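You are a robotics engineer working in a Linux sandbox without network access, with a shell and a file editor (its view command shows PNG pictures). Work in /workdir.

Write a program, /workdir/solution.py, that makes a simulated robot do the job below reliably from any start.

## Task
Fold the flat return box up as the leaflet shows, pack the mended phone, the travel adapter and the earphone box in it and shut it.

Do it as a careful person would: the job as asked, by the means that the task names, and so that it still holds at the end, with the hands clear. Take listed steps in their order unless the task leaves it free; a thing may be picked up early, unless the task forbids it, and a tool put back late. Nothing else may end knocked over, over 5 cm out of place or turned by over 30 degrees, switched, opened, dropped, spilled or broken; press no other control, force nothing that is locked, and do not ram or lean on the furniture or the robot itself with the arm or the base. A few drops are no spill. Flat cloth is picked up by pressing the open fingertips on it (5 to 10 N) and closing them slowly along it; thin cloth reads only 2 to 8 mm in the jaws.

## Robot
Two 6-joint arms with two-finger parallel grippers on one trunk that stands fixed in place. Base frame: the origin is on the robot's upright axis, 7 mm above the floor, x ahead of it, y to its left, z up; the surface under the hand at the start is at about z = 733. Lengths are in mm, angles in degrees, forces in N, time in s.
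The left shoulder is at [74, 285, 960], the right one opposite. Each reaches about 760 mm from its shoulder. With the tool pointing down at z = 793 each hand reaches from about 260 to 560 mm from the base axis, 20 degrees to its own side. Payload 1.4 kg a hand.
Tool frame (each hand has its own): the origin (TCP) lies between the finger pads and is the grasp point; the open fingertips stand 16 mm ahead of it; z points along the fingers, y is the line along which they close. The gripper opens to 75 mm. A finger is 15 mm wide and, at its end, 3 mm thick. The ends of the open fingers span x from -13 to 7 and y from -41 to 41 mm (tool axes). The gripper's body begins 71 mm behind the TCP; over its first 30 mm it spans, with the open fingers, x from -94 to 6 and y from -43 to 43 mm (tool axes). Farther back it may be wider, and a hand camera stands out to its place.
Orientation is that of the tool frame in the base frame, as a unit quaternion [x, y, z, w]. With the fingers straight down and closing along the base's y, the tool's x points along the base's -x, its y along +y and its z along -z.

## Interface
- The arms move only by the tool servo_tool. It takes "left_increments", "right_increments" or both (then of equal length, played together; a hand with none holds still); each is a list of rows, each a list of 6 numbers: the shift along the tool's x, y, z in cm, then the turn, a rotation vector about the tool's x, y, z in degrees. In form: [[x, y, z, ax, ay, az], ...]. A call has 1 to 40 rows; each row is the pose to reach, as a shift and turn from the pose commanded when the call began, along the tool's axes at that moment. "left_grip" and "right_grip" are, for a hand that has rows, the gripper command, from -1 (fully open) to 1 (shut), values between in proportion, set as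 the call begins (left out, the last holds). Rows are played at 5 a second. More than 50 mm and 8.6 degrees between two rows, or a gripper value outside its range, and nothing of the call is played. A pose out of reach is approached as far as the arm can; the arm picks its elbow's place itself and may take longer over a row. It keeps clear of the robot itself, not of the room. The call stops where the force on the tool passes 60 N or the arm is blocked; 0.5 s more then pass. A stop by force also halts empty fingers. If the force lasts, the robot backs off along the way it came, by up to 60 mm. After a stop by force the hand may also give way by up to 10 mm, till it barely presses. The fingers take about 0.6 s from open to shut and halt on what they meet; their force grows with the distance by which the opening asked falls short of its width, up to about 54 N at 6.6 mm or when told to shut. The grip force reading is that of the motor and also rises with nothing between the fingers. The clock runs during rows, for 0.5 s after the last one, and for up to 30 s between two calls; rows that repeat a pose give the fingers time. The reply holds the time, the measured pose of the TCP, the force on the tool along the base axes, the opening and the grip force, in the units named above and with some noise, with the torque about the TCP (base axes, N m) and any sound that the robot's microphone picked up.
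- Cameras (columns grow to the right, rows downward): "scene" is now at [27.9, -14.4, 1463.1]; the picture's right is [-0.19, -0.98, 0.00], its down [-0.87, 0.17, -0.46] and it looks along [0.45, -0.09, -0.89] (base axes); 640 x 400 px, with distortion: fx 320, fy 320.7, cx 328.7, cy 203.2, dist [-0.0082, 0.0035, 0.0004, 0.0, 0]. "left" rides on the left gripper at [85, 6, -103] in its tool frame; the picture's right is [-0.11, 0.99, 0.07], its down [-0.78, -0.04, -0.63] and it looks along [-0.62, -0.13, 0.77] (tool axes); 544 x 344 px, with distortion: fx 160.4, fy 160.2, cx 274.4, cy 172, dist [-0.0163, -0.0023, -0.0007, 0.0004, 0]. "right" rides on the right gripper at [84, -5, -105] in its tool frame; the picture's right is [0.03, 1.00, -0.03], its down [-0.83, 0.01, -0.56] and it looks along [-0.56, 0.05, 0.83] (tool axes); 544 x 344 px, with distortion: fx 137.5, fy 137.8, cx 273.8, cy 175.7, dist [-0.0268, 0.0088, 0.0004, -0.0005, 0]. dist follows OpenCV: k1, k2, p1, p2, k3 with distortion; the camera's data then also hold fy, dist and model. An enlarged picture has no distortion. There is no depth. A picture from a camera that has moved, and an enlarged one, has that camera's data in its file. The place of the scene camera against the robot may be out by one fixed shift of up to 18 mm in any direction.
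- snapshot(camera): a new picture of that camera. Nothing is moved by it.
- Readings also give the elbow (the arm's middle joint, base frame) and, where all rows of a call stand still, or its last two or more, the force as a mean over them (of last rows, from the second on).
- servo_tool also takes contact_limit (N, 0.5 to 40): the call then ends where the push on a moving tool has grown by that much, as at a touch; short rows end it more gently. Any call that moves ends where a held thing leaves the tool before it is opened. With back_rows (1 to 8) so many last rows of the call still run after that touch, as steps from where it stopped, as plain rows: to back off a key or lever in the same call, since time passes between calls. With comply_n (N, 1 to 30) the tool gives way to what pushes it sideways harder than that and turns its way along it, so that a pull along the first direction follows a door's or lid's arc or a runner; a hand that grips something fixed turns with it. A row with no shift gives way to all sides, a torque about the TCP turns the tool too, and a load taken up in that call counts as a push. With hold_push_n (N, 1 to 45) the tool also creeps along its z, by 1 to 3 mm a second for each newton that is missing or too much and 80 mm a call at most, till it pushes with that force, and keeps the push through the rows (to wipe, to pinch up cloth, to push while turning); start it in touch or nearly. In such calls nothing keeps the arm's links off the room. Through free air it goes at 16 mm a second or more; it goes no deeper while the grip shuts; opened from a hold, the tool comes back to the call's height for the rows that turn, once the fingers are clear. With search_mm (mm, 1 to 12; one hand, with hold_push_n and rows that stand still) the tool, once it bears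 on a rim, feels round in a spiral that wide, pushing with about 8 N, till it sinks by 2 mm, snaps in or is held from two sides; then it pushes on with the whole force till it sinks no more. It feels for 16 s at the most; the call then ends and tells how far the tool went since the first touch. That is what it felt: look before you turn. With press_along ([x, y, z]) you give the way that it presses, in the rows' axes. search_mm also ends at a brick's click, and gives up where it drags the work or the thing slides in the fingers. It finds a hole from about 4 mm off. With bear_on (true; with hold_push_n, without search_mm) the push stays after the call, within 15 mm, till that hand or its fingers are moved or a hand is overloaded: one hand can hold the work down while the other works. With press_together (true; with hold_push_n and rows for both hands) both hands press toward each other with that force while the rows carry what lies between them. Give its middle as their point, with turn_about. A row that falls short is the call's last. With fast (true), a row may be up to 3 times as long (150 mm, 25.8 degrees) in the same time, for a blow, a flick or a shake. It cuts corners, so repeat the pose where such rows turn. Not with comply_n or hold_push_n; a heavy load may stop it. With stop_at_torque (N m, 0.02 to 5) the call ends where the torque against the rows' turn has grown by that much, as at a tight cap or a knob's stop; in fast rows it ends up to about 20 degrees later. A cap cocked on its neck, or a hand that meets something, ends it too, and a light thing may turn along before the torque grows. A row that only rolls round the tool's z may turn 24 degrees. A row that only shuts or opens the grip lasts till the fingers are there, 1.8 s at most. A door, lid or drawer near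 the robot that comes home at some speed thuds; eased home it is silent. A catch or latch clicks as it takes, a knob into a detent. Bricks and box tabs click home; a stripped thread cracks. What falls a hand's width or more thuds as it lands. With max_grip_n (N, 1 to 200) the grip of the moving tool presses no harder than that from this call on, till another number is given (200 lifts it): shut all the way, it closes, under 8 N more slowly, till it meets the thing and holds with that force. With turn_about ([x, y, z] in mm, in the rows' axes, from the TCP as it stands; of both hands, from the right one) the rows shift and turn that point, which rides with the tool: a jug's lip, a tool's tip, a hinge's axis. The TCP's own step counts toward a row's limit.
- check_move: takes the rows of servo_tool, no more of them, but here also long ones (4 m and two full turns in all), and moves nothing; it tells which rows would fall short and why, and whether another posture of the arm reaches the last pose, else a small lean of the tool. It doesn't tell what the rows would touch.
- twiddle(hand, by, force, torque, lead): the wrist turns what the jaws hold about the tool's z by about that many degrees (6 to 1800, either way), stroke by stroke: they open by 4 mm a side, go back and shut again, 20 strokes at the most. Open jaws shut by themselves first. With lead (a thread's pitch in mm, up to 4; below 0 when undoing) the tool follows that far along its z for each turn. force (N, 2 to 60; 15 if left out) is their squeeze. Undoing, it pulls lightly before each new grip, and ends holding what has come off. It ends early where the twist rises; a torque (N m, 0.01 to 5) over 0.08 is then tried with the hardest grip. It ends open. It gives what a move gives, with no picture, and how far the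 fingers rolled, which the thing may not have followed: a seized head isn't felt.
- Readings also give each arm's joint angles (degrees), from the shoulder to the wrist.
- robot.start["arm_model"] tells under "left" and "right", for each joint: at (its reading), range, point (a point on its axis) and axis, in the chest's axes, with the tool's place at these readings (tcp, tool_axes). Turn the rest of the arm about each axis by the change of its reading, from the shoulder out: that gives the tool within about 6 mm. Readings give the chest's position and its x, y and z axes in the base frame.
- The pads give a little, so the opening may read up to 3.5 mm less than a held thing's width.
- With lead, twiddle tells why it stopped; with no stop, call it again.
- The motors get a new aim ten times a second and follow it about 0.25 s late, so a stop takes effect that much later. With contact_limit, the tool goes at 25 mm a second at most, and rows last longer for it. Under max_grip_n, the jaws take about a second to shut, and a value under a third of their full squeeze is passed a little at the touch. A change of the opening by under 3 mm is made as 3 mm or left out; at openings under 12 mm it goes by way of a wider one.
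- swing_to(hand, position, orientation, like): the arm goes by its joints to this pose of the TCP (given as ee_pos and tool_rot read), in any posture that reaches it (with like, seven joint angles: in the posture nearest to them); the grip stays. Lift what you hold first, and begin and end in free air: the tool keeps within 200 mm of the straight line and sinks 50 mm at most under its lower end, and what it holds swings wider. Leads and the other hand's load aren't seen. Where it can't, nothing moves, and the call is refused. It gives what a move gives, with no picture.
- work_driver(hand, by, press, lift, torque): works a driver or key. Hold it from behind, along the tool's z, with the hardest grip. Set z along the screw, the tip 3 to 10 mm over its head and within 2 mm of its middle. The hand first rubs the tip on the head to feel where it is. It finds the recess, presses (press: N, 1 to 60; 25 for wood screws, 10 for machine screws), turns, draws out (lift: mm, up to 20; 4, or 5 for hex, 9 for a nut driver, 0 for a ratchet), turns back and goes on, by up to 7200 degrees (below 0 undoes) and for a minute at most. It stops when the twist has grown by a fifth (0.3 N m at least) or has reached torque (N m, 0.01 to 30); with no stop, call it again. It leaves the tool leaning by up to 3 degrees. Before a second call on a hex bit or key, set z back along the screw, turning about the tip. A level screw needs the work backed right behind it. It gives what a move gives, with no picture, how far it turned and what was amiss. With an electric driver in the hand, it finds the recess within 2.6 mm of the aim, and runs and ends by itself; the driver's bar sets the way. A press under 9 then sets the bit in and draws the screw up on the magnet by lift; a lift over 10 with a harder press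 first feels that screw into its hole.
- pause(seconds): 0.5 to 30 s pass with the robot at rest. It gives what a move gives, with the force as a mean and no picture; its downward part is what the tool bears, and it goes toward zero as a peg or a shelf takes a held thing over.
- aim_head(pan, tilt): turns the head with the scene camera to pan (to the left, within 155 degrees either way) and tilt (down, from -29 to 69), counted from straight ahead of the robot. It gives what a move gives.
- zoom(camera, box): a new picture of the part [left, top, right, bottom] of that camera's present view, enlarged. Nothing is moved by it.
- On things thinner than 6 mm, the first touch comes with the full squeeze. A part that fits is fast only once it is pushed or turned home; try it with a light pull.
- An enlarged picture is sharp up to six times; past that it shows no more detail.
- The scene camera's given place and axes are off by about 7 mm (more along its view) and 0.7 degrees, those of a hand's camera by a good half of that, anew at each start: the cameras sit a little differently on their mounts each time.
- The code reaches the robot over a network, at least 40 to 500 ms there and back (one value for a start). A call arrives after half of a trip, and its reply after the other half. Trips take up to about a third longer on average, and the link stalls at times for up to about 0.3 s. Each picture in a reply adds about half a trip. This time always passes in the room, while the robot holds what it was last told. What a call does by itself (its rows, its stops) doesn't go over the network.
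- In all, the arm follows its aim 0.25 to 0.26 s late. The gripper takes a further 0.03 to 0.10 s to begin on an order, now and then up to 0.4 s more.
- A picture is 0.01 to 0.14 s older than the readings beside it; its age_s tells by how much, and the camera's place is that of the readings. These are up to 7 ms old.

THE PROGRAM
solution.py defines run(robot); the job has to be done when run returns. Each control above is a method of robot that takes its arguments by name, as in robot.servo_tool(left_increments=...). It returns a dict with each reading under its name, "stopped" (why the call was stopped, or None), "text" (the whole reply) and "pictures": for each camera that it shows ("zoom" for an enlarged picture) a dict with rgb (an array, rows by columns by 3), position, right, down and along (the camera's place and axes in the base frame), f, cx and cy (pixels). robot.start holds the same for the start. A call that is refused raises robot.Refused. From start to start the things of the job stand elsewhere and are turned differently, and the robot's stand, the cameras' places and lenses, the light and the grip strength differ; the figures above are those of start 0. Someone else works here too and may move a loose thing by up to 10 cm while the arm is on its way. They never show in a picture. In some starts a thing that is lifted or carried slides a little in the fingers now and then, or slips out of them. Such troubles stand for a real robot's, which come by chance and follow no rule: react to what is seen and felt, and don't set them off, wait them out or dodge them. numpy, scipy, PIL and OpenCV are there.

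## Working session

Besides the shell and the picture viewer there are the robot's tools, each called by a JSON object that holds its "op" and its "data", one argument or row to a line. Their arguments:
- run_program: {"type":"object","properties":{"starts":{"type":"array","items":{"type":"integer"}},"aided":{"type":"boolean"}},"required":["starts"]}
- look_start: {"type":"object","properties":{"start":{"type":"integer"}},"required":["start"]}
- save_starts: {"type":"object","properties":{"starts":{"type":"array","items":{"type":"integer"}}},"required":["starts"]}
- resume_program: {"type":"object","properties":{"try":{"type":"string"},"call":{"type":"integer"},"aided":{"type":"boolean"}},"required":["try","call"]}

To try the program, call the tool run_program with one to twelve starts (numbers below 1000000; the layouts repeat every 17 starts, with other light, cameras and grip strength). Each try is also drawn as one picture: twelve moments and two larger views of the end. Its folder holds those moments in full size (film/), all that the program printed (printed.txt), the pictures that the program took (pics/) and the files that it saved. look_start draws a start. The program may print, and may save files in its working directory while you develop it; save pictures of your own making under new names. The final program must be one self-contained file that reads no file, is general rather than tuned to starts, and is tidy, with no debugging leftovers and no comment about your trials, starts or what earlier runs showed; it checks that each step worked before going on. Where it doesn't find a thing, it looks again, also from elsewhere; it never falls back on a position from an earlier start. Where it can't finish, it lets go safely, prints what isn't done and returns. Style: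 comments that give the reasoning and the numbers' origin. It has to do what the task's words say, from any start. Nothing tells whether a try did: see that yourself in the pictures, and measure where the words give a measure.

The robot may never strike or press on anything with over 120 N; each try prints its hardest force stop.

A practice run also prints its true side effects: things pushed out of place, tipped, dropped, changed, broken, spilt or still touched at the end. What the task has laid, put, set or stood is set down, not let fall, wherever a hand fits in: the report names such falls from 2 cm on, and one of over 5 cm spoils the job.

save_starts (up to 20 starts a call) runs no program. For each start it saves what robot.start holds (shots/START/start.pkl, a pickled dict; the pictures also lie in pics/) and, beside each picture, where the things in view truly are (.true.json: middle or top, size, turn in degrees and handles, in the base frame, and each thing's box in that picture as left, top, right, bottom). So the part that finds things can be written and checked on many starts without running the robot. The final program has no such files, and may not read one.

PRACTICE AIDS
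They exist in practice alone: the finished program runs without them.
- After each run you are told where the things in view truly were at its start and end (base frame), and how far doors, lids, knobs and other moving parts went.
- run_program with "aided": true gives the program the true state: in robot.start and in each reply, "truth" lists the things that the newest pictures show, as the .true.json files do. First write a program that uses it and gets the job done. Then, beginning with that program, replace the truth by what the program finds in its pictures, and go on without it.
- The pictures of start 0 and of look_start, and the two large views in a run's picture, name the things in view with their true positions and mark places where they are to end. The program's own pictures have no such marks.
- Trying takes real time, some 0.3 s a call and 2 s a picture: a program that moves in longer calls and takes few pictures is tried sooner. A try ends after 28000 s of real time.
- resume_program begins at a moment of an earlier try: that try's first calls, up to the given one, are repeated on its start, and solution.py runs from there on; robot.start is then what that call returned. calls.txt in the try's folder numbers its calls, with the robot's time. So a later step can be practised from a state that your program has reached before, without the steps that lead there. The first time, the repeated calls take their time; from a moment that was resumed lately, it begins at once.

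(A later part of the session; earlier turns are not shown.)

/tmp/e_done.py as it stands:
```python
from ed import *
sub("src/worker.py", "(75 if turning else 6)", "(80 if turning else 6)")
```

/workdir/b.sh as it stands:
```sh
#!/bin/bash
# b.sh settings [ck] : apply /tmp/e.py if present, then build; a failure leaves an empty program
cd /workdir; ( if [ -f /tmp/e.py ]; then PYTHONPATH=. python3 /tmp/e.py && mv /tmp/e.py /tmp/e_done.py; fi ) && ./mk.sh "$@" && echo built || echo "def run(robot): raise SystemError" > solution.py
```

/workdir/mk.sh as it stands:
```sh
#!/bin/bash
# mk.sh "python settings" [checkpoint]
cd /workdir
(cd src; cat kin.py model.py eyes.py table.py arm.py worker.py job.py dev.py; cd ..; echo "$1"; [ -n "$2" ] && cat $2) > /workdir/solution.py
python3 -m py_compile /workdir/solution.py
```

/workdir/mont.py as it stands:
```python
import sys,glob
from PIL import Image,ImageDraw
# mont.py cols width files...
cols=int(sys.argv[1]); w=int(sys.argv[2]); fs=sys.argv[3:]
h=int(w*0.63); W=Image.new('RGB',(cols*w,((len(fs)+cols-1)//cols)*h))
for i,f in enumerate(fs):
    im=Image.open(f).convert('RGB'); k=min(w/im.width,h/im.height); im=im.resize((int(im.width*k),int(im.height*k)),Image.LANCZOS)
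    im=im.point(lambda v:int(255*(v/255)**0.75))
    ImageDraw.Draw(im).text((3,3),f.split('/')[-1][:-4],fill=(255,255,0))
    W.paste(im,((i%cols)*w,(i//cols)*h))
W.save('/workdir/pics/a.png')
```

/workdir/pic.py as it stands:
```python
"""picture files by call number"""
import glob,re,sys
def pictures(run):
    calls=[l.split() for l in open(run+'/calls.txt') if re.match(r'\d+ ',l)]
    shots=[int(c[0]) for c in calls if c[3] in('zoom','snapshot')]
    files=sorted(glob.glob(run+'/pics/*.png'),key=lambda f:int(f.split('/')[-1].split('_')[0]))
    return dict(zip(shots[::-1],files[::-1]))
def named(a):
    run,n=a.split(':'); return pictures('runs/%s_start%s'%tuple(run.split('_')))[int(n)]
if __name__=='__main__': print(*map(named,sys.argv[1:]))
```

```bash
cd /workdir && sed -n '1,75p;529,655p' src/job.py; python3 mont.py 4 400 $(python3 pic.py 145_117:32 145_117:200 145_117:298 145_117:325 145_117:334 145_117:341 145_117:358 145_117:359 145_117:377 145_117:392 145_117:393 145_117:413); sed -n '334,412p' runs/145_start117/calls.txt | awk '{printf "%s:%s:%s ", $1,$2,substr($4,1,2)}'
```

```text
# ---------------------------------------------------------------- the job
# How far ahead the box stands (mm), and which of its points must be over the table. The hands work between the
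# shoulder plate (x = 230) and the end of their reach (630), so the box comes nearer for the work on its lid.
FOR_SIDES, FOR_FRONT, FOR_WINGS, FOR_FLAP, FOR_SHUTTING = (430, -55), (430, -205), (325, -5), (325, -45), (420, -100)
# Where the other hand pins the card meanwhile, clear of the working hand and the raised panels: x, y, the N with which it
# braces against a push from the far side, heading and leans.
PIN_FOR_SIDES, PIN_FOR_ROLL = (-22, 32, 7, 180, -7, 20), (25, 39, 1, 125, 4, 22)
PIN_FOR_WINGS, PIN_FOR_FLAP = (180, 30, 6.5, 125, -10, 28), (-10, 20, 3, 95, 0, 30)
GRASP_HEIGHT = 8.0   # mm: the fingertips stay above the cables that lie beside the phone
RAISED = 15.0        # mm: a fingertip gets under an edge that stands so high


class Job(Worker):
    """The steps. Each returns whether a look confirmed it, and may be called again."""

    latched = False          # whether the front wall has been pressed home and its tabs have clicked

    def steps(self):
        """In the leaflet's order. The items' places in the tray leave room for the fingers, the wings and the flap."""
        left, right = self.rig.arms
        ears = [(f"folding the {arm.name} {end} ear in", self.ear_in, arm, end) for arm in (right, left) for end in ("front", "back")]
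        return [("laying the flat box square", self.square_up),
                ("folding the left side up", self.side_up, left),
                ("folding the right side up", self.side_up, right),
                *ears,
                ("rolling the front wall over", self.front_up),
                ("folding the back wall up", self.back_up),
                ("folding the left wing in", self.wing_in, left),
                ("folding the right wing in", self.wing_in, right),
                ("standing the box on its floor", self.stand_tray),
                ("folding the flap in", self.flap_in),
                ("packing the phone", self.pack, PHONE, (38, 8)),
                ("packing the travel adapter", self.pack, ADAPTER, (-19, 36)),
                ("packing the earphone box", self.pack, EARPHONES, (-19, -42)),
                ("shutting the lid", self.shut)]

    @property
    def troubles(self):
        """What ends an attempt; the last two come of a picture that leaves a fit without data."""
        return Failed, self.robot.Refused, ValueError, cv2.error

    def persist(self, step, *details):
        """Try a step until a look confirms it. Returns what went wrong last, or None."""
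        self.working = {}
        for self.attempt in range(6):
            try:
                if step(*details):
                    return None
                trouble = "it did not hold"
            except self.troubles as error:
                trouble = str(error)
                self.trouble()  # DEV
                with suppress(*self.troubles):
                    self.back_off()
                    self.park(*self.rig.arms)
                    if self.table:
                        self.check()
                        self.survey()
            self.robot.note("AGAIN", step.__name__, trouble)  # DEV
            if self.attempt + 1 >= TRIES: break  # DEV
        return trouble

    def withdraw(self):
        """End with both hands clear of everything."""
        for _ in range(3):
            with suppress(*self.troubles):
                self.release()
                self.park(*self.rig.arms)
                return
            with suppress(*self.troubles):
                self.back_off()

    # ------------------------------------------------------------ leaflet 1: the flat blank
    def pack(self, item, slot):
        """Lay an item crosswise in the tray with its middle at slot. One that lies badly in there is taken up again."""
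        self.bring(*FOR_SHUTTING)
        self.release()
        self.park(*self.rig.arms)
        self.look()
        done, place = self.packed(item) if self.attempt else (False, None)
        if done:
            return True
        arm, pitch, place = self.pick(item, self.find(item) if place is None else place)
        # How far from the item's middle, pins included, the fingers have taken it, counted toward the camera.
        grasp = inv(place) @ arm.now
        along = (apply(grasp, TIP)[0] - item.pins / 2) * np.sign(grasp[0, 0])
        self.rig.carrying = True
        try:
            self.carry(arm, item, flat_pose(*slot, CARD, arm.sign * 90) @ tip_at(attitude(0, np.clip(pitch, 12, 22)), (along, 0, GRASP_HEIGHT)))
        finally:
            self.put_down(arm)
        self.park(arm)
        self.look()
        return self.packed(item)[0]

    def find(self, item):
        """Search the table for an item: in three enlarged pictures, and then from above with each hand."""
        z, where = self.box[2, 3], (self.table.top > 0) & ~around(self.box, 90)
        enough = item.match - 0.05 * self.attempt
        sights = [self.zoom((500, y, z), 290) for y in (260, 0, -260)]
        match, place = max((s.find_item(item, z, where) for s in sights), key=lambda m: m[0])
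        self.spotted("scene", item, match, place)  # DEV
        for arm in self.rig.arms:
            if match < enough:
                self.travel({arm: tip_at(attitude(180, -10, 0, arm.sign), (450, arm.sign * 230, z + 150))})
                match, place = self.hand_sight(arm).find_item(item, z, where)
                self.park(arm)
        if match < enough:
            raise Failed(f"the {item.name} is not to be seen")
        match, closer = self.zoom(place[:3, 3], 110).find_item(item, z, around(place, 25))
        self.spotted("closer", item, match, closer)  # DEV
        return closer if match > 1.4 else place

    def choose_grasp(self, item, place):
        """The arm, the pose of its fingers across the item's width, and how far the hand leans toward its camera.

        About 15 degrees of that lean will keep the fingers' backs off the tray's side; more, or a roll, extends the reach.
        """
        def has_room(grasp):
            parts = apply(grasp, [(90, 0, -122), (-95, 40, -60), (-95, -40, -60), (0, 45, -60), (0, -45, -60)])
            x, y, z = apply(inv(self.box), parts).T
            on_box = (np.abs(y) < 105) & (np.abs(x - 75) < 165) & (z < np.interp(x, (70, 190), (65, 180)))
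            return not on_box.any() and self.table.between_ends(parts)

        arms = sorted(self.rig.arms, key=lambda arm: -arm.sign * place[1, 3])
        leans = sorted(product(range(-20, 40, 7), range(-30, 31, 6)), key=lambda a: abs(a[0] - 16) + 2 * abs(a[1]))
        for arm, (pitch, roll) in product(arms, leans):
            for turned in sorted((place, place @ flat_pose(0, 0, 0, 180)), key=lambda t: t[0, 0] - arm.sign * t[1, 0]):
                grasp = turned @ tip_at(rot(EX, roll) @ attitude(0, pitch), (-4, 0, GRASP_HEIGHT))
                q = arm.solve(grasp)
                if q is not None and q[2] > 42 and all(self.can_reach(arm, shifted(grasp, h * EZ)) for h in (0, 70)) and has_room(grasp):
                    return arm, grasp, pitch
        raise Failed(f"the {item.name} is out of reach")

    def pick(self, item, place):
        """Hover, look whether the item is still there, and take it."""
        arm, grasp, pitch = self.choose_grasp(item, place)
        self.travel({arm: shifted(grasp, 70 * EZ)}, height=0, grip=item.size[1] + 18)
        match, seen = self.hand_sight(arm).find_item(item, place[2, 3], around(place, 30))
        self.spotted("hand", item, match, seen)  # DEV
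        # The item's body may hide its pins from this camera.
        seen = min((seen, seen @ flat_pose(0, 0, 0, 180)), key=lambda way: gap(place, way)[1])
        if match < 0.85 or max(gap(place, seen)) > 18:
            raise Failed(f"the {item.name} is no longer where it was seen")
        grasp = seen @ inv(place) @ grasp
        self.rig.move({arm: shifted(grasp, 22 * EZ)}, speed=60, dwell=1)
        self.rig.settle(arm, 2.5)
        self.rig.move({arm: grasp}, speed=35, dwell=1)
        self.rig.settle(arm)
        self.say("at item", arm)  # DEV
        self.rig.move({arm: arm.goal}, grip={arm: 0}, dwell=6, max_grip_n=item.squeeze)
        self.say("grip", arm)  # DEV
        return arm, pitch, seen

    def carry(self, arm, item, target):
        """Take an item to just over its target (box frame): low, in case it slips out, and round the raised lid."""
        def go(stage):
            if min(abs(arm.width - across) for across in item.size[1:]) > 9:          # it fits under the lid on its edge too
                raise Failed(f"the {item.name} is not in the fingers")
            self.travel({arm: stage}, height=apply(stage, TIP)[2] - self.box[2, 3])
            self.say("carry", arm)  # DEV
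        go(shifted(arm.goal, 35 * EZ))
        x, y, _ = self.tip(arm)
        if x > 40 and max(x, abs(y)) > HALF_Y:
            wide = np.sign(y) * max(abs(y), 195)
            go(shifted(arm.goal, self.along((0, wide - y, 10))))
            go(self.box @ shifted(target, (-10, wide - apply(target, TIP)[1], 55)))
        before = self.box
        go(shifted(before @ target, 65 * EZ))
        self.look()
        if self.is_at(before, 6, 6, 3):          # the look without the hand in the way was the better one
            self.box = before
        go(shifted(self.box @ target, 65 * EZ))
        self.rig.settle(arm)
        self.rig.move({arm: shifted(self.box @ target, 10 * EZ)}, speed=50, dwell=1)
        self.rig.settle(arm, 2.5)
        self.say("low", arm)  # DEV

    def put_down(self, arm):
        """Lower what the hand holds until something bears it, open a little and draw the fingers out."""
        self.rig.carrying = False
        self.rig.take(self.robot.pause(seconds=0.5))
        if arm.width > 10:
            self.rig.move({arm: shifted(arm.goal, (GRASP_HEIGHT - 3 - self.tip(arm)[2]) * EZ)}, speed=35, dwell=1)
        self.say("down", arm)  # DEV
        self.rig.move({arm: arm.stay()}, grip={arm: arm.width + 7}, dwell=4, max_grip_n=200)
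        self.let_up(arm, (0, 0, 80 - self.tip(arm)[2]))
        self.say("out", arm)  # DEV

    def packed(self, item):
        """Whether the item lies in the tray, clear of the lid's wings and flap; also its pose, if it is in there."""
        inner = np.abs(apply(inv(self.box), PLAN)[..., :2]) < (HALF_X, HALF_Y)
        match, place = self.zoom(self.box[:3, 3], 130).find_item(item, self.box[2, 3] + CARD, inner.all(-1))
        self.spotted("in box", item, match, place)  # DEV
        if match < 1.15:
            return False, None
        x, y, _ = apply(inv(self.box) @ place, [(a, b * item.size[1] / 2, 0) for a in (-item.size[0] / 2, item.size[0] / 2 + item.pins) for b in (-1, 1)]).T
        return -55 < x.min() and x.max() < 74 and np.abs(y).max() < 85, place

    # ------------------------------------------------------------ leaflet 8: the lid
334:881.3:zo 335:882.8:zo 336:883.9:zo 337:884.3:zo 338:884.6:zo 339:887.5:zo 340:897.2:se 341:897.4:sn 342:900.2:se 343:901.5:se 344:902.9:se 345:904.2:se 346:905.9:se 347:907.2:se 348:908.5:se 349:909.8:se 350:915.7:se 351:916.9:pa 352:918.6:se 353:921.2:se 354:922.9:se 355:924.7:se 356:932.7:se 357:934.4:se 358:934.6:zo 359:935.8:sn 360:936.2:sn 361:940.3:se 362:941.8:se 363:945.9:se 364:948.4:se 365:949.4:se 366:950.9:se 367:954.2:se 368:955.9:se 369:956.1:zo 370:957.7:zo 371:958.7:zo 372:959.7:zo 373:960.1:zo 374:960.5:zo 375:963.2:zo 376:969.5:se 377:969.8:sn 378:972.9:se 379:974.2:se 380:975.9:se 381:977.2:se 382:978.6:se 383:979.9:se 384:986.0:se 385:987.2:pa 386:989.0:se 387:991.7:se 388:993.4:se 389:995.1:se 390:999.7:se 391:1001.4:se 392:1001.6:zo 393:1002.6:sn 394:1002.9:sn 395:1006.8:se 396:1008.4:se 397:1012.5:se 398:1015.0:se 399:1016.0:se 400:1017.5:se 401:1021.0:se 402:1022.7:se 403:1022.9:zo 404:1024.4:zo 405:1025.5:zo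 406:1026.5:zo 407:1027.0:zo 408:1027.3:zo 409:1030.1:zo 410:1035.4:se 411:1037.1:se 412:1037.3:zo 
```

View /workdir/pics/a.png

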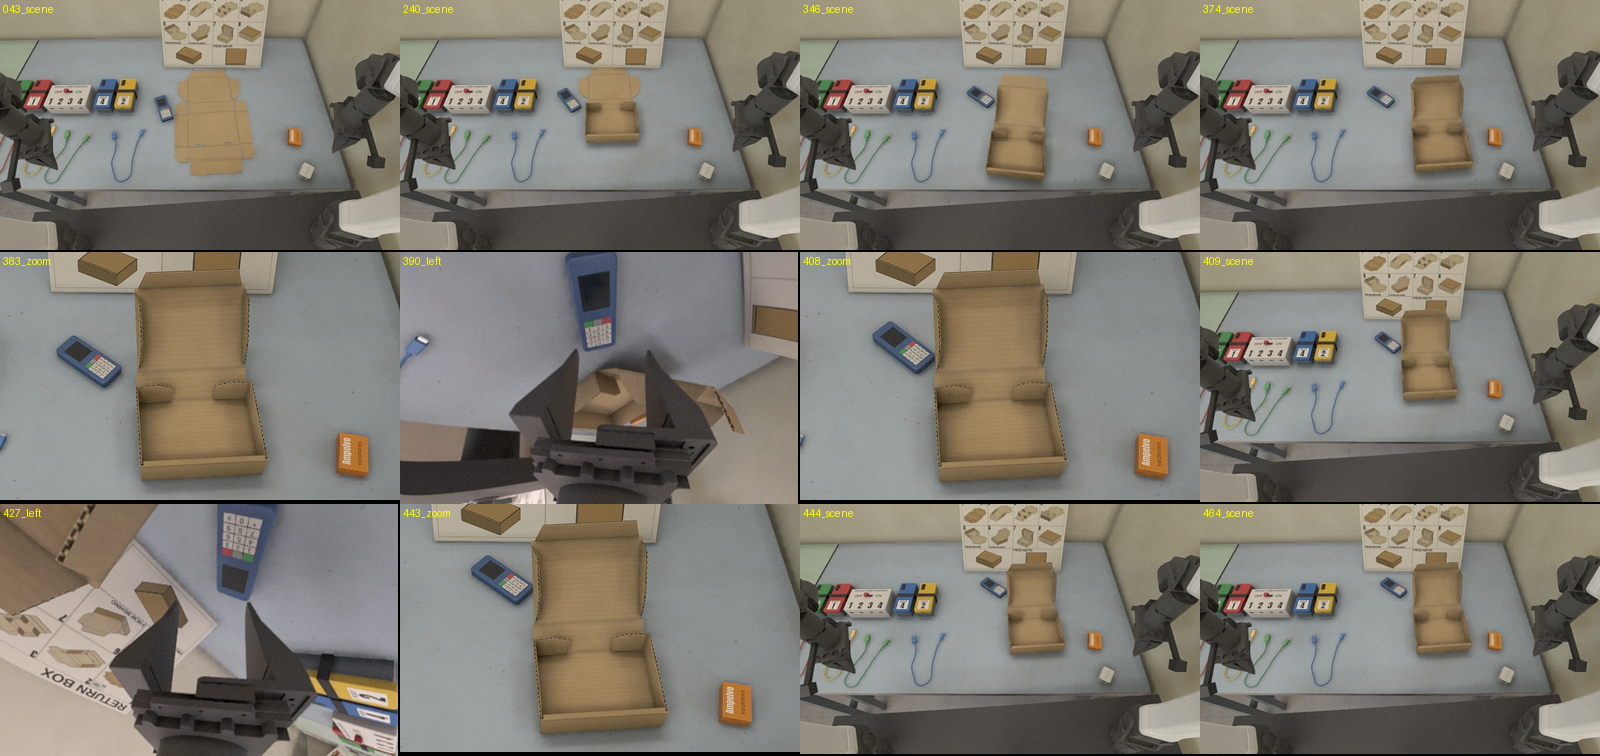

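```bash
cd /workdir && ./b.sh ""; ls runs/145_start117/ runs/145_start117/film; cat runs/145_start117/printed.txt; sed -n '345,353p' runs/145_start117/calls.txt
```

```text
built
runs/145_start117/:
calls.txt
film
film.png
pics
printed.txt
solution.py

runs/145_start117/film:
00_0s.png
01_48s.png
02_83s.png
03_153s.png
04_244s.png
05_403s.png
06_533s.png
07_736s.png
08_861s.png
09_986s.png
10_1038s.png
11_1080s.png
Gave up packing the phone: the phone is out of reach.
Not done: packing the phone, packing the travel adapter, packing the earphone box, shutting the lid.
345 904.2 s servo_tool
346 905.9 s servo_tool
347 907.2 s servo_tool
348 908.5 s servo_tool
349 909.8 s servo_tool
350 915.7 s servo_tool
351 916.9 s pause
352 918.6 s servo_tool
353 921.2 s servo_tool
```

{"op": "run_program", "data": {
  "starts": [117],
  "aided": true
}}

```text
start 117: the program ran to its end; ended at 1264 s after 523 calls; force stops 0; side effects: none; picture: runs/146_start117/film.png
truly, at the start (base frame, mm): flat return box middle [382.0, -148.0, 746.0], turned -109.0 degrees; mended phone middle [547.0, 120.0, 752.0], turned -163.0 degrees; flat return box inside top [383.0, -149.0, 747.0], turned -109.0 degrees; travel adapter middle [264.0, -360.0, 756.0], turned -36.0 degrees; earphone box middle [386.0, -351.0, 754.0], turned -15.0 degrees; flat return box left front ear middle [327.0, -7.0, 746.0], turned to -0.0 degrees (shut 90.0, open 0.0); flat return box inner wall middle [238.0, -99.0, 746.0], turned to -0.0 degrees (shut 90.0, open 0.0); flat return box wall top middle [264.0, -108.0, 746.0], turned to -0.0 degrees (shut 90.0, open 0.0); flat return box front wall middle [290.0, -117.0, 746.0], turned to -0.0 degrees (shut 90.0, open 0.0);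 flat return box left side middle [419.0, -38.0, 746.0], turned to 0.0 degrees (shut 90.0, open 0.0); flat return box right side middle [344.0, -258.0, 746.0], turned to 0.0 degrees (shut 90.0, open 0.0); flat return box right back ear middle [434.0, -289.0, 746.0], turned to 0.0 degrees (shut 90.0, open 0.0); flat return box right front ear middle [252.0, -226.0, 746.0], turned to -0.0 degrees (shut 90.0, open 0.0); flat return box left back ear middle [510.0, -70.0, 746.0], turned to 0.0 degrees (shut 90.0, open 0.0); flat return box right lid wing middle [527.0, -310.0, 746.0], turned to 0.0 degrees (shut 90.0, open 0.0); flat return box back wall middle [473.0, -180.0, 746.0], turned to -0.0 degrees (shut 90.0, open 0.0)
truly, at the end (base frame, mm): flat return box middle [407.0, 14.0, 746.0], turned -93.0 degrees; green charging lead middle [349.0, 471.0, 746.0]; blue charging lead middle [342.0, 254.0, 746.0]; narrow green plug middle [435.0, 401.0, 748.0], turned -119.0 degrees; wide blue plug middle [441.0, 299.0, 749.0], turned -73.0 degrees; wide green plug middle [457.0, 475.0, 749.0], turned -84.0 degrees; narrow blue plug middle [448.0, 198.0, 748.0], turned -110.0 degrees; flat return box left side middle [412.0, 105.0, 770.0], turned to 89.3 degrees (shut 90.0, open 0.0); flat return box left lid wing middle [416.0, 99.0, 775.0], turned to 92.4 degrees (shut 90.0, open 0.0); flat return box right side middle [401.0, -78.0, 770.0], turned to 89.3 degrees (shut 90.0, open 0.0); flat return box right lid wing middle [406.0, -73.0, 775.0], turned to 92.9 degrees (shut 90.0, open 0.0); charger switch middle [617.0, 486.0, 807.0], slid to 0.0 (shut 0.0, open 14.0); flat return box wall top middle [338.0, 18.0, 795.0], turned to 90.4 degrees (shut 90.0, open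 0.0); flat return box front wall middle [335.0, 18.0, 770.0], turned to 89.4 degrees (shut 90.0, open 0.0); flat return box inner wall middle [342.0, 17.0, 771.0], turned to 88.7 degrees (shut 90.0, open 0.0); flat return box lid flap middle [346.0, 17.0, 773.0], turned to 86.4 degrees (shut 90.0, open 0.0)
truly, parts that move: flat return box left front ear turns from 90 (shut) to 0 (open) degrees: -0 at the start, -77.2 to 150.7 on the way, 89.6 at the end; flat return box inner wall turns from 90 (shut) to 0 (open) degrees: -0 at the start, -0 to 103.2 on the way, 88.7 at the end; flat return box wall top turns from 90 (shut) to 0 (open) degrees: -0 at the start, -0 to 98 on the way, 90.4 at the end; flat return box front wall turns from 90 (shut) to 0 (open) degrees: -0 at the start, -0 to 90.6 on the way, 89.4 at the end; flat return box left side turns from 90 (shut) to 0 (open) degrees: 0 at the start, 0 to 160.6 on the way, 89.3 at the end; flat return box right side turns from 90 (shut) to 0 (open) degrees: 0 at the start, 0 to 160.6 on the way, 89.3 at the end; flat return box right back ear turns from 90 (shut) to 0 (open) degrees: 0 at the start, -77.3 to 150.8 on the way, 89.4 at the end; flat return box right front ear turns from 90 (shut) to 0 (open) degrees: -0 at the start, -77.4 to 151.3 on the way, 89.6 at the end
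```

```bash
cd /workdir && cat > solution.py <<'EOF'
def run(robot):
    s = robot.start
    print(s.get("stopped"), "|", s["text"][:900])
    for t in s.get("truth") or []:
        if t["name"] in ("mended phone",): print(t)
EOF
sed -n '/^class Rig/,$p' src/arm.py
```

```text
class Rig:
    """Both arms and the cameras."""

    carrying = False          # whether a hand holds one of the items

    def __init__(self, robot):
        self.robot = robot
        self.left, self.right = Arm("left", robot.start), Arm("right", robot.start)
        self.arms = (self.left, self.right)
        self.heard = ""

    def other(self, arm):
        return self.right if arm is self.left else self.left

    def take(self, reply):
        """Note the readings and the sounds of a reply."""
        for arm in self.arms:
            arm.read(reply)
        self.heard += " ".join(line for line in reply["text"].splitlines() if "sound" in line or "hear" in line)

    def play(self, aims, grips=None, **options):
        """Send one commanded pose per row for each arm named."""
        while aims:
            for arm, rows in aims.items():
                if arm.adrift:          # its command may lie far from the first row
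                    n = int(gap(arm.commanded, rows[0])[0] / 15) + 1
                    aims[arm] = [blend(arm.commanded, rows[0], k / n) for k in range(1, n)] + rows
            count = min(40, max(len(rows) for rows in aims.values()))
            call, tracks = dict(options), {arm: [arm.commanded] + (rows + rows[-1:] * count)[:count] for arm, rows in aims.items()}
            for arm, track in tracks.items():
                steps = [inv(track[0]) @ t for t in track[1:]]
                call[arm.name + "_increments"] = [np.r_[t[:3, 3] / 10, np.degrees(rotvec_of(t[:3, :3]))].tolist() for t in steps]
                if grips and arm in grips:
                    call[arm.name + "_grip"] = float(np.clip(1 - 2 * grips[arm] / OPEN, -1, 1))
                if any(d > 48 or a > 8.3 for d, a in map(gap, track, track[1:])):
                    call["fast"] = True      # friction leads that change sign can lengthen a row
            reply = self.robot.servo_tool(**call)
            self.take(reply)
            short = " ".join(f"{key}: {reply[key]}" for key in reply if "out of reach" in key)
            trouble = reply["stopped"] or short
            row = int((re.findall(r"row (\d+)", trouble) or [count])[0])
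            for arm, track in tracks.items():          # a row that falls short is the call's last
                arm.commanded = track[row - (arm.name + " hand" in short)]
            if not trouble:
                aims = {arm: rows[count:] for arm, rows in aims.items() if len(rows) > count}
                continue
            aims = {arm: aims.get(arm, [])[row - 1:] or [arm.commanded] for arm in self.arms}
            for arm in self.arms:
                arm.adrift = True
                if reply["stopped"]:          # any stop makes both arms take their measured poses as their commands
                    arm.commanded = arm.reading
            # Card that only slid between the jaws counts as a lost load: go on from that row.
            if self.carrying or "left the tool" not in trouble:
                self.robot.note("STOP", trouble)  # DEV
                for arm in self.arms:
                    arm.q_goal, arm.push = arm.q.copy(), np.zeros(3)
                raise Failed("a move was cut short: " + trouble)

    def move(self, paths, speed=110.0, push=None, grip=None, dwell=0, free=False, roughly=False, **options):
        """Move arms through true poses at so many mm/s. paths, push and grip are dicts by arm.

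        push is one force, or one for each pose of the path; it stays until another is given. grip is the opening.
        dwell repeats the last row, free says that nothing is touched, and roughly lets the move end at a joint's stop.
        """
        aims, moved = {}, {}
        for arm, path in paths.items():
            path = [path] if isinstance(path, np.ndarray) else list(path)
            forces = np.broadcast_to(np.asarray((push or {}).get(arm, arm.push), float), (len(path), 3))
            rows, a, fa, q = [], arm.goal, arm.push, arm.q_goal
            for b, fb in zip(path, forces):
                distance, angle = gap(a, b)
                # Five rows a second, each of 5 degrees and 4 N at the most.
                n = max(1, int(np.ceil(max(distance / (speed / 5), angle / 5, np.linalg.norm(fb - fa) / 4) - 0.01)))
                steps = np.arange(1.0, n + 1)
                if b is path[-1] and distance / n > 12:      # the soft arm overshoots a sudden halt
                    steps = np.r_[steps[:-1], n - 0.5, n - 0.2, n - 0.06, n]
                for s in steps / n:
                    q = arm.reach(blend(a, b, s), q)
                    # On the way, a joint may wait at its stop; the roll may fall a tenth short, since it doesn't move the tips.
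                    if q is None or arm.kin.margin(q * (1, 1, 1, 1, 1, 0.9)) < (0 if s == 1 and b is path[-1] and not roughly else -20):
                        raise Failed(f"the {arm.name} arm cannot reach a pose")
                    rows.append((q, fa + (fb - fa) * s))
                a, fa = b, fb
            aims[arm] = rows
        for arm, rows in aims.items():
            track = np.array([arm.q_goal] + [r[0] for r in rows])
            arm.trim = np.where(np.abs(track - track[0]).max(0) > 2, 0, arm.trim)
            last = track[-1] - track[max(0, len(track) - 4)]
            moved[arm] = (np.abs(last) > 1) & ((track[-1] - track[-2]) * np.sign(last) > 0.2)
            aims[arm] = [arm.aim(*r) for r in rows + rows[-1:] * dwell]
        self.play(aims, grip, **options)
        if free:
            for arm in aims:
                arm.learn_friction(moved[arm])

    def insist(self, arms, extra, axes=(1, 1, 1)):
        """Push up to 5 N harder along the axes until the fingertips are at their goals; extra keeps what was added."""
        for _ in range(2):
            lack = {arm: (apply(arm.goal, TIP) - apply(arm.now, TIP)) * axes for arm in arms}
            if max(map(np.linalg.norm, lack.values())) < 4:
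                return
            more = {arm: np.clip(extra[arm] + 0.2 * lack[arm], -5, 5) for arm in arms}      # an arm gives 0.28 N a mm
            self.move({arm: arm.goal for arm in arms}, push={arm: arm.push + more[arm] - extra[arm] for arm in arms}, dwell=1)
            extra.update(more)

    def follow(self, arm, goal, more=0):
        """Work against springs in a short step: add to the push what it takes to bring the fingertips to the goal."""
        for _ in range(3):
            self.move({arm: goal}, push={arm: arm.push + more}, speed=35)
            lack = apply(arm.goal, TIP) - apply(arm.now, TIP)
            if np.linalg.norm(lack) < 2.5:
                return
            levers = arm.levers(arm.q)
            more = np.clip(np.linalg.solve(levers / STIFFNESS @ levers.T, 0.8 * lack / 1000), -1.5, 1.5)

    def settle(self, arm, within=1.5):
        """In free air: nudge the joints that rest off their goal."""
        for _ in range(3):
            if np.linalg.norm(apply(arm.now, TIP) - apply(arm.goal, TIP)) < within:
                return
            lack = arm.q_goal - arm.q
            off = np.abs(lack) > np.array([0.1, 0.1, 0.12, 0.25, 0.25, 0.5])
            same = off & (np.sign(lack) == arm.slide)
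            arm.trim = np.where(same, np.clip(arm.trim + lack, -1, 1), np.where(off, 0, arm.trim))
            arm.slide = np.where(off, np.sign(lack), arm.slide)
            # A joint at rest holds half as much again as a sliding one: one row of extra lead breaks it loose.
            kick = 0.5 * FRICTION * arm.slide * off
            last = arm.aim(arm.q_goal, arm.push)
            self.play({arm: [arm.kin.forward(arm.q_aim + kick), last, last]})

    def hand_view(self, arm):
        """A picture of the hand's camera, placed by the calibrated arm."""
        view = View(self.robot.snapshot(camera=arm.name)["pictures"][arm.name])
        q = arm.kin.inverse(view.given @ inv(arm.mount), arm.q)
        view.q = arm.q if q is None else q
        view.pose = arm.camera(view.q)
        return view

    def anchor(self, arm):
        """In free air: rows are relative, so restate the commanded pose by the one call that takes it whole."""
        with suppress(self.robot.Refused):
            self.take(self.robot.swing_to(hand=arm.name, position=arm.commanded[:3, 3].tolist(), like=np.insert(arm.q, 2, 0).tolist(),
                                          orientation=Rotation.from_matrix(arm.commanded[:3, :3]).as_quat().tolist()))
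            arm.adrift = False
```

{"op": "resume_program", "data": {
  "try": "runs/145_start117",
  "call": 350,
  "aided": true
}}

```text
start 117: the program ran to its end; ended at 916 s after 0 calls; force stops 0; side effects: the hand isn't clear of pb phone; picture: runs/147_start117/film.png
truly, at the start (base frame, mm): flat return box middle [382.0, -148.0, 746.0], turned -109.0 degrees; mended phone middle [547.0, 120.0, 752.0], turned -163.0 degrees; flat return box inside top [383.0, -149.0, 747.0], turned -109.0 degrees; travel adapter middle [264.0, -360.0, 756.0], turned -36.0 degrees; earphone box middle [386.0, -351.0, 754.0], turned -15.0 degrees; flat return box left front ear middle [327.0, -7.0, 746.0], turned to -0.0 degrees (shut 90.0, open 0.0); flat return box inner wall middle [238.0, -99.0, 746.0], turned to -0.0 degrees (shut 90.0, open 0.0); flat return box wall top middle [264.0, -108.0, 746.0], turned to -0.0 degrees (shut 90.0, open 0.0); flat return box front wall middle [290.0, -117.0, 746.0], turned to -0.0 degrees (shut 90.0, open 0.0); flat return box left side middle [419.0, -38.0, 746.0], turned to 0.0 degrees (shut 90.0, open 0.0); flat return box right side middle [344.0, -258.0, 746.0], turned to 0.0 degrees (shut 90.0, open 0.0); flat return box right back ear middle [434.0, -289.0, 746.0], turned to 0.0 degrees (shut 90.0, open 0.0); flat return box right front ear middle [252.0, -226.0, 746.0], turned to -0.0 degrees (shut 90.0, open 0.0); flat return box left back ear middle [510.0, -70.0, 746.0], turned to 0.0 degrees (shut 90.0, open 0.0); flat return box right lid wing middle [527.0, -310.0, 746.0], turned to 0.0 degrees (shut 90.0, open 0.0); flat return box back wall middle [473.0, -180.0, 746.0], turned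 to -0.0 degrees (shut 90.0, open 0.0)
truly, at the end (base frame, mm): flat return box middle [439.0, -116.0, 746.0], turned -91.0 degrees; mended phone middle [630.0, 23.0, 752.0], turned -138.0 degrees; flat return box inside top [441.0, -116.0, 747.0], turned -91.0 degrees; travel adapter middle [264.0, -360.0, 756.0], turned -36.0 degrees; earphone box middle [386.0, -351.0, 754.0], turned -15.0 degrees; flat return box left lid wing middle [585.0, -33.0, 838.0], turned to 98.5 degrees (shut 90.0, open 0.0); flat return box left back ear middle [509.0, -53.0, 771.0], turned to 87.2 degrees (shut 90.0, open 0.0); flat return box lid middle [596.0, -118.0, 823.0], turned to 11.3 degrees (shut 90.0, open 0.0); flat return box left side middle [440.0, -24.0, 770.0], turned to 89.3 degrees (shut 90.0, open 0.0); flat return box back wall middle [531.0, -117.0, 760.0], turned to 35.9 degrees (shut 90.0, open 0.0); flat return box lid flap middle [636.0, -118.0, 892.0], turned to 55.8 degrees (shut 90.0, open 0.0); narrow blue plug middle [448.0, 198.0, 748.0], turned -110.0 degrees; flat return box right back ear middle [508.0, -181.0, 770.0], turned to 86.8 degrees (shut 90.0, open 0.0); flat return box left front ear middle [371.0, -53.0, 771.0], turned to 89.6 degrees (shut 90.0, open 0.0); flat return box right lid wing middle [583.0, -204.0, 838.0], turned to 93.8 degrees (shut 90.0, open 0.0); flat return box right front ear middle [370.0, -177.0, 770.0], turned to 89.6 degrees (shut 90.0, open 0.0)
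truly, parts that move: flat return box left front ear turns from 90 (shut) to 0 (open) degrees: -0 at the start, -76.7 to 150.7 on the way, 89.6 at the end; flat return box inner wall turns from 90 (shut) to 0 (open) degrees: -0 at the start, -0 to 103.1 on the way, 88.4 at the end; flat return box wall top turns from 90 (shut) to 0 (open) degrees: -0 at the start, -0 to 98 on the way, 90.7 at the end; flat return box front wall turns from 90 (shut) to 0 (open) degrees: -0 at the start, -0 to 90.6 on the way, 89.4 at the end; flat return box left side turns from 90 (shut) to 0 (open) degrees: 0 at the start, 0 to 160.4 on the way, 89.3 at the end; flat return box right side turns from 90 (shut) to 0 (open) degrees: 0 at the start, 0 to 160.4 on the way, 90.8 at the end; flat return box right back ear turns from 90 (shut) to 0 (open) degrees: 0 at the start, -76.7 to 148.2 on the way, 86.8 at the end; flat return box right front ear turns from 90 (shut) to 0 (open) degrees: -0 at the start, -76.7 to 150.3 on the way, 89.6 at the end
None | t: 915.7
left_ee_pos: [609.0, 43.1, 780.1]
left_tool_rot: [0.911, 0.346, -0.028, 0.224]
left_force: [-0.4, -0.8, 0.2]
left_mean force: [-0.6, 0.29, 0.58]
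left_moment: [0.0, -0.01, -0.02]
left_width: 0.0
left_grip_force: 1.3
left_joint angles: [23.1, 72.0, 0.0, 39.0, 52.6, 69.4, -112.3]
left_elbow: [308.9, 193.2, 1040.9]
right_ee_pos: [262.9, -371.3, 924.7]
right_tool_rot: [0.133, 0.991, 0.008, -0.02]
right_force: [0.8, 0.0, -1.1]
right_mean force: [1.13, -0.54, 0.27]
right_moment: [-0.01, -0.02, -0.01]
right_width: 0.0
right_grip_force: 45.6
right_joint angles: [-19.0, 1.0, 0.0, 116.8, 64.7, 89.5, -3.7]
right_elbow: [82.9, -308.1, 1224.0]
left joints allow a turn about the tool's z of: [0.0, -20.0]
chest position: [-0.1, 0.1, 959.9]
chest axes: [[1.0, 0.0, 0.0], [0.0, 1.0, 0.0], [0.0, 0.0, 1.0]]
head pan, tilt: [-3.9, 61.0]
{'name': 'mended phone', 'centre': [630.0, 23.0, 752.0], 'size': [116.0, 49.0, 16.0], 'yaw': -138.0, 'tilt': 0, 'foot_top_z': [744.0, 761.0]}
```

```bash
cd /workdir && grep -n "Item\|^PHONE\|^ADAPTER\|^EARPHONES" -B2 -A1 src/model.py src/eyes.py | head -30; sed -n '1,/^class Rig/p' src/arm.py | grep -n "def \|shoulder\|^[A-Z_]* =" ; sed -n '/def shove/,/def side_up/p' src/job.py; grep -n "class Kin" -A25 src/kin.py; cat src/dev.py | sed -n '/^def run/,$p'
```

```text
src/model.py-86-# share: the part of its outline that shows its colour. squeeze: N, least for the light carton.
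src/model.py-87-# pins: how far they stand out. match: the least score (of 2) that counts as found; other things are whitish too.
src/model.py:88:Item = namedtuple("Item", "name size colour share squeeze pins match")
src/model.py:89:PHONE = Item("phone", (111, 46, 17), "blue", 0.25, 22, 0, 1.5)
src/model.py:90:ADAPTER = Item("travel adapter", (49, 36, 22), "white", 0.6, 22, 17, 1.8)
src/model.py:91:EARPHONES = Item("earphone box", (64, 44, 20), "orange", 0.6, 10, 0, 1.5)
4:DOWN = np.diag([-1.0, 1.0, -1.0])            # fingers straight down, closing along y
5:TIP = np.array([0.0, 0.0, 16.0])             # the fingertips in the tool frame
6:OPEN = 75.0
8:STIFFNESS = np.array([80, 80, 80, 10, 10, 10.0])
10:FRICTION = np.array([0.3, 1.15, 0.9, 0.7, 0.55, 0.55])
13:ERROR_SIZE = np.r_[[1, 1, 1, 4, 3, 3], [20] * 3, [3] * 3, [0.4] * 3, [0.01, 0.15, 0.15, 0.7, 1, 0.1]]
14:ERROR_MEAN = np.r_[np.zeros(15), [0, 0.06, 0.05, 0.5, 0.9, 0]]
26:    def __init__(self, name, start):
41:    def read(self, reply):
51:    def gravity(self, q):
59:    def true_pose(self, q, errors=None, load=None):
66:    def solve(self, target, near=None):
72:    def reach(self, target, near):
82:    def margin(self, q):
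87:    def now(self):
91:    def goal(self):
94:    def stay(self):
99:    def camera(self, q):
102:    def lag(self):
106:    def friction_scale(self, q):
107:        """The shoulder's friction grows with its load, by about 8 percent per N m."""
112:    def levers(self, q):
117:    def aim(self, q, push):
127:    def learn_friction(self, moved):
134:    def calibrate(self):
141:        def residuals(z):
    def shove(self, to, down):
        """Move the blank between two fingertips at its side edges: from above, they may grip it less than the table does.

        They bear on the table with down (N): sticky ones follow best without, slippery ones may need it to keep the edges.
        """
        rig, arms = self.rig, self.rig.arms

        def beside(arm, x, y=155, z=0):
            return self.at(attitude(180, 0, 3, arm.sign), (x, arm.sign * y, z))

        def merit(x):
            return min(min(30, self.table.room(beside(arm, x)[:3, 3])) * self.can_reach(arm, beside(arm, x)) for arm in arms) - abs(x) / 20
        x, before = max(range(-80, 81, 20), key=merit), self.box
        self.travel({arm: beside(arm, x, z=40) for arm in arms}, height=40)
        self.look()
        if self.is_at(before, 8, 8, 4):
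            rig.move({arm: beside(arm, x, z=-6) for arm in arms}, speed=45, dwell=1)
            squeeze = {arm: self.along((0, -9.0 * arm.sign, 0)) for arm in arms}
            rig.move({arm: [arm.stay(), beside(arm, x, 143, self.tip(arm)[2])] for arm in arms},
                     push={arm: [-5 * EZ, squeeze[arm] - 3.5 * EZ] for arm in arms}, speed=25, dwell=1)
            self.say("squeeze", arms[0]); self.say("squeeze", arms[1])  # DEV
            motion = [blend(self.box, to, s) @ inv(self.box) for s in np.linspace(0.1, 1, 10)]
            rig.move({arm: [m @ arm.goal for m in motion] for arm in arms},
                     push={arm: [m[:3, :3] @ squeeze[arm] - down * EZ for m in motion] for arm in arms}, speed=45, dwell=1)
            self.box = to
            rig.insist(arms, dict.fromkeys(arms, NO_PUSH), FLAT)
            self.say("shoved", arms[0]); self.say("shoved", arms[1])  # DEV
            rig.move({arm: [shifted(arm.stay(), self.along((0, y * arm.sign, z))) for y, z in ((0, 0), (8, 8), (12, 45))] for arm in arms},
                     push=dict.fromkeys(arms, NO_PUSH), speed=60)
            self.look()

    # ------------------------------------------------------------ leaflet 2: the sides
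    def side_up(self, arm):
101:class Kinematics:
102-    """One arm as robot.start["arm_model"] describes it, in the base frame."""
103-
104-    def __init__(self, model, chest):
105-        self.at = np.array(model["at"])[REAL]
106-        self.range = np.array(model["range"])[REAL]
107-        self.point = np.array(model["point"])[REAL] + chest
108-        self.axis = np.array([unit(model["axis"][i]) for i in REAL])
109-        axes = Rotation.from_matrix(np.array(model["tool_axes"]).T).as_matrix()
110-        self.tool = pose(axes, np.array(model["tcp"]) + chest)
111-
112-    def chain(self, q):
113-        """Tool pose, and each joint's point and axis, at joint angles q."""
114-        t, points, axes = np.eye(4), [], []
115-        for p, a, d in zip(self.point, self.axis, np.radians(q - self.at)):
116-            points.append(t[:3, :3] @ p + t[:3, 3])
117-            axes.append(t[:3, :3] @ a)
118-            r = rotv(a * d)
119-            t = t @ pose(r, p - r @ p)
120-        return t @ self.tool, np.array(points), np.array(axes)
121-
122-    def forward(self, q):
123-        return self.chain(q)[0]
124-
125-    def jacobian(self, q):
126-        t, points, axes = self.chain(q)
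def run(robot):
    R=Rec(robot)
    try: main(R)
    except Exception:
        e=sys.exc_info(); R.note('EXC %r '%e[1]+' '.join(f.name+':%d'%f.lineno for f in traceback.extract_tb(e[2])))
    R.save()
```

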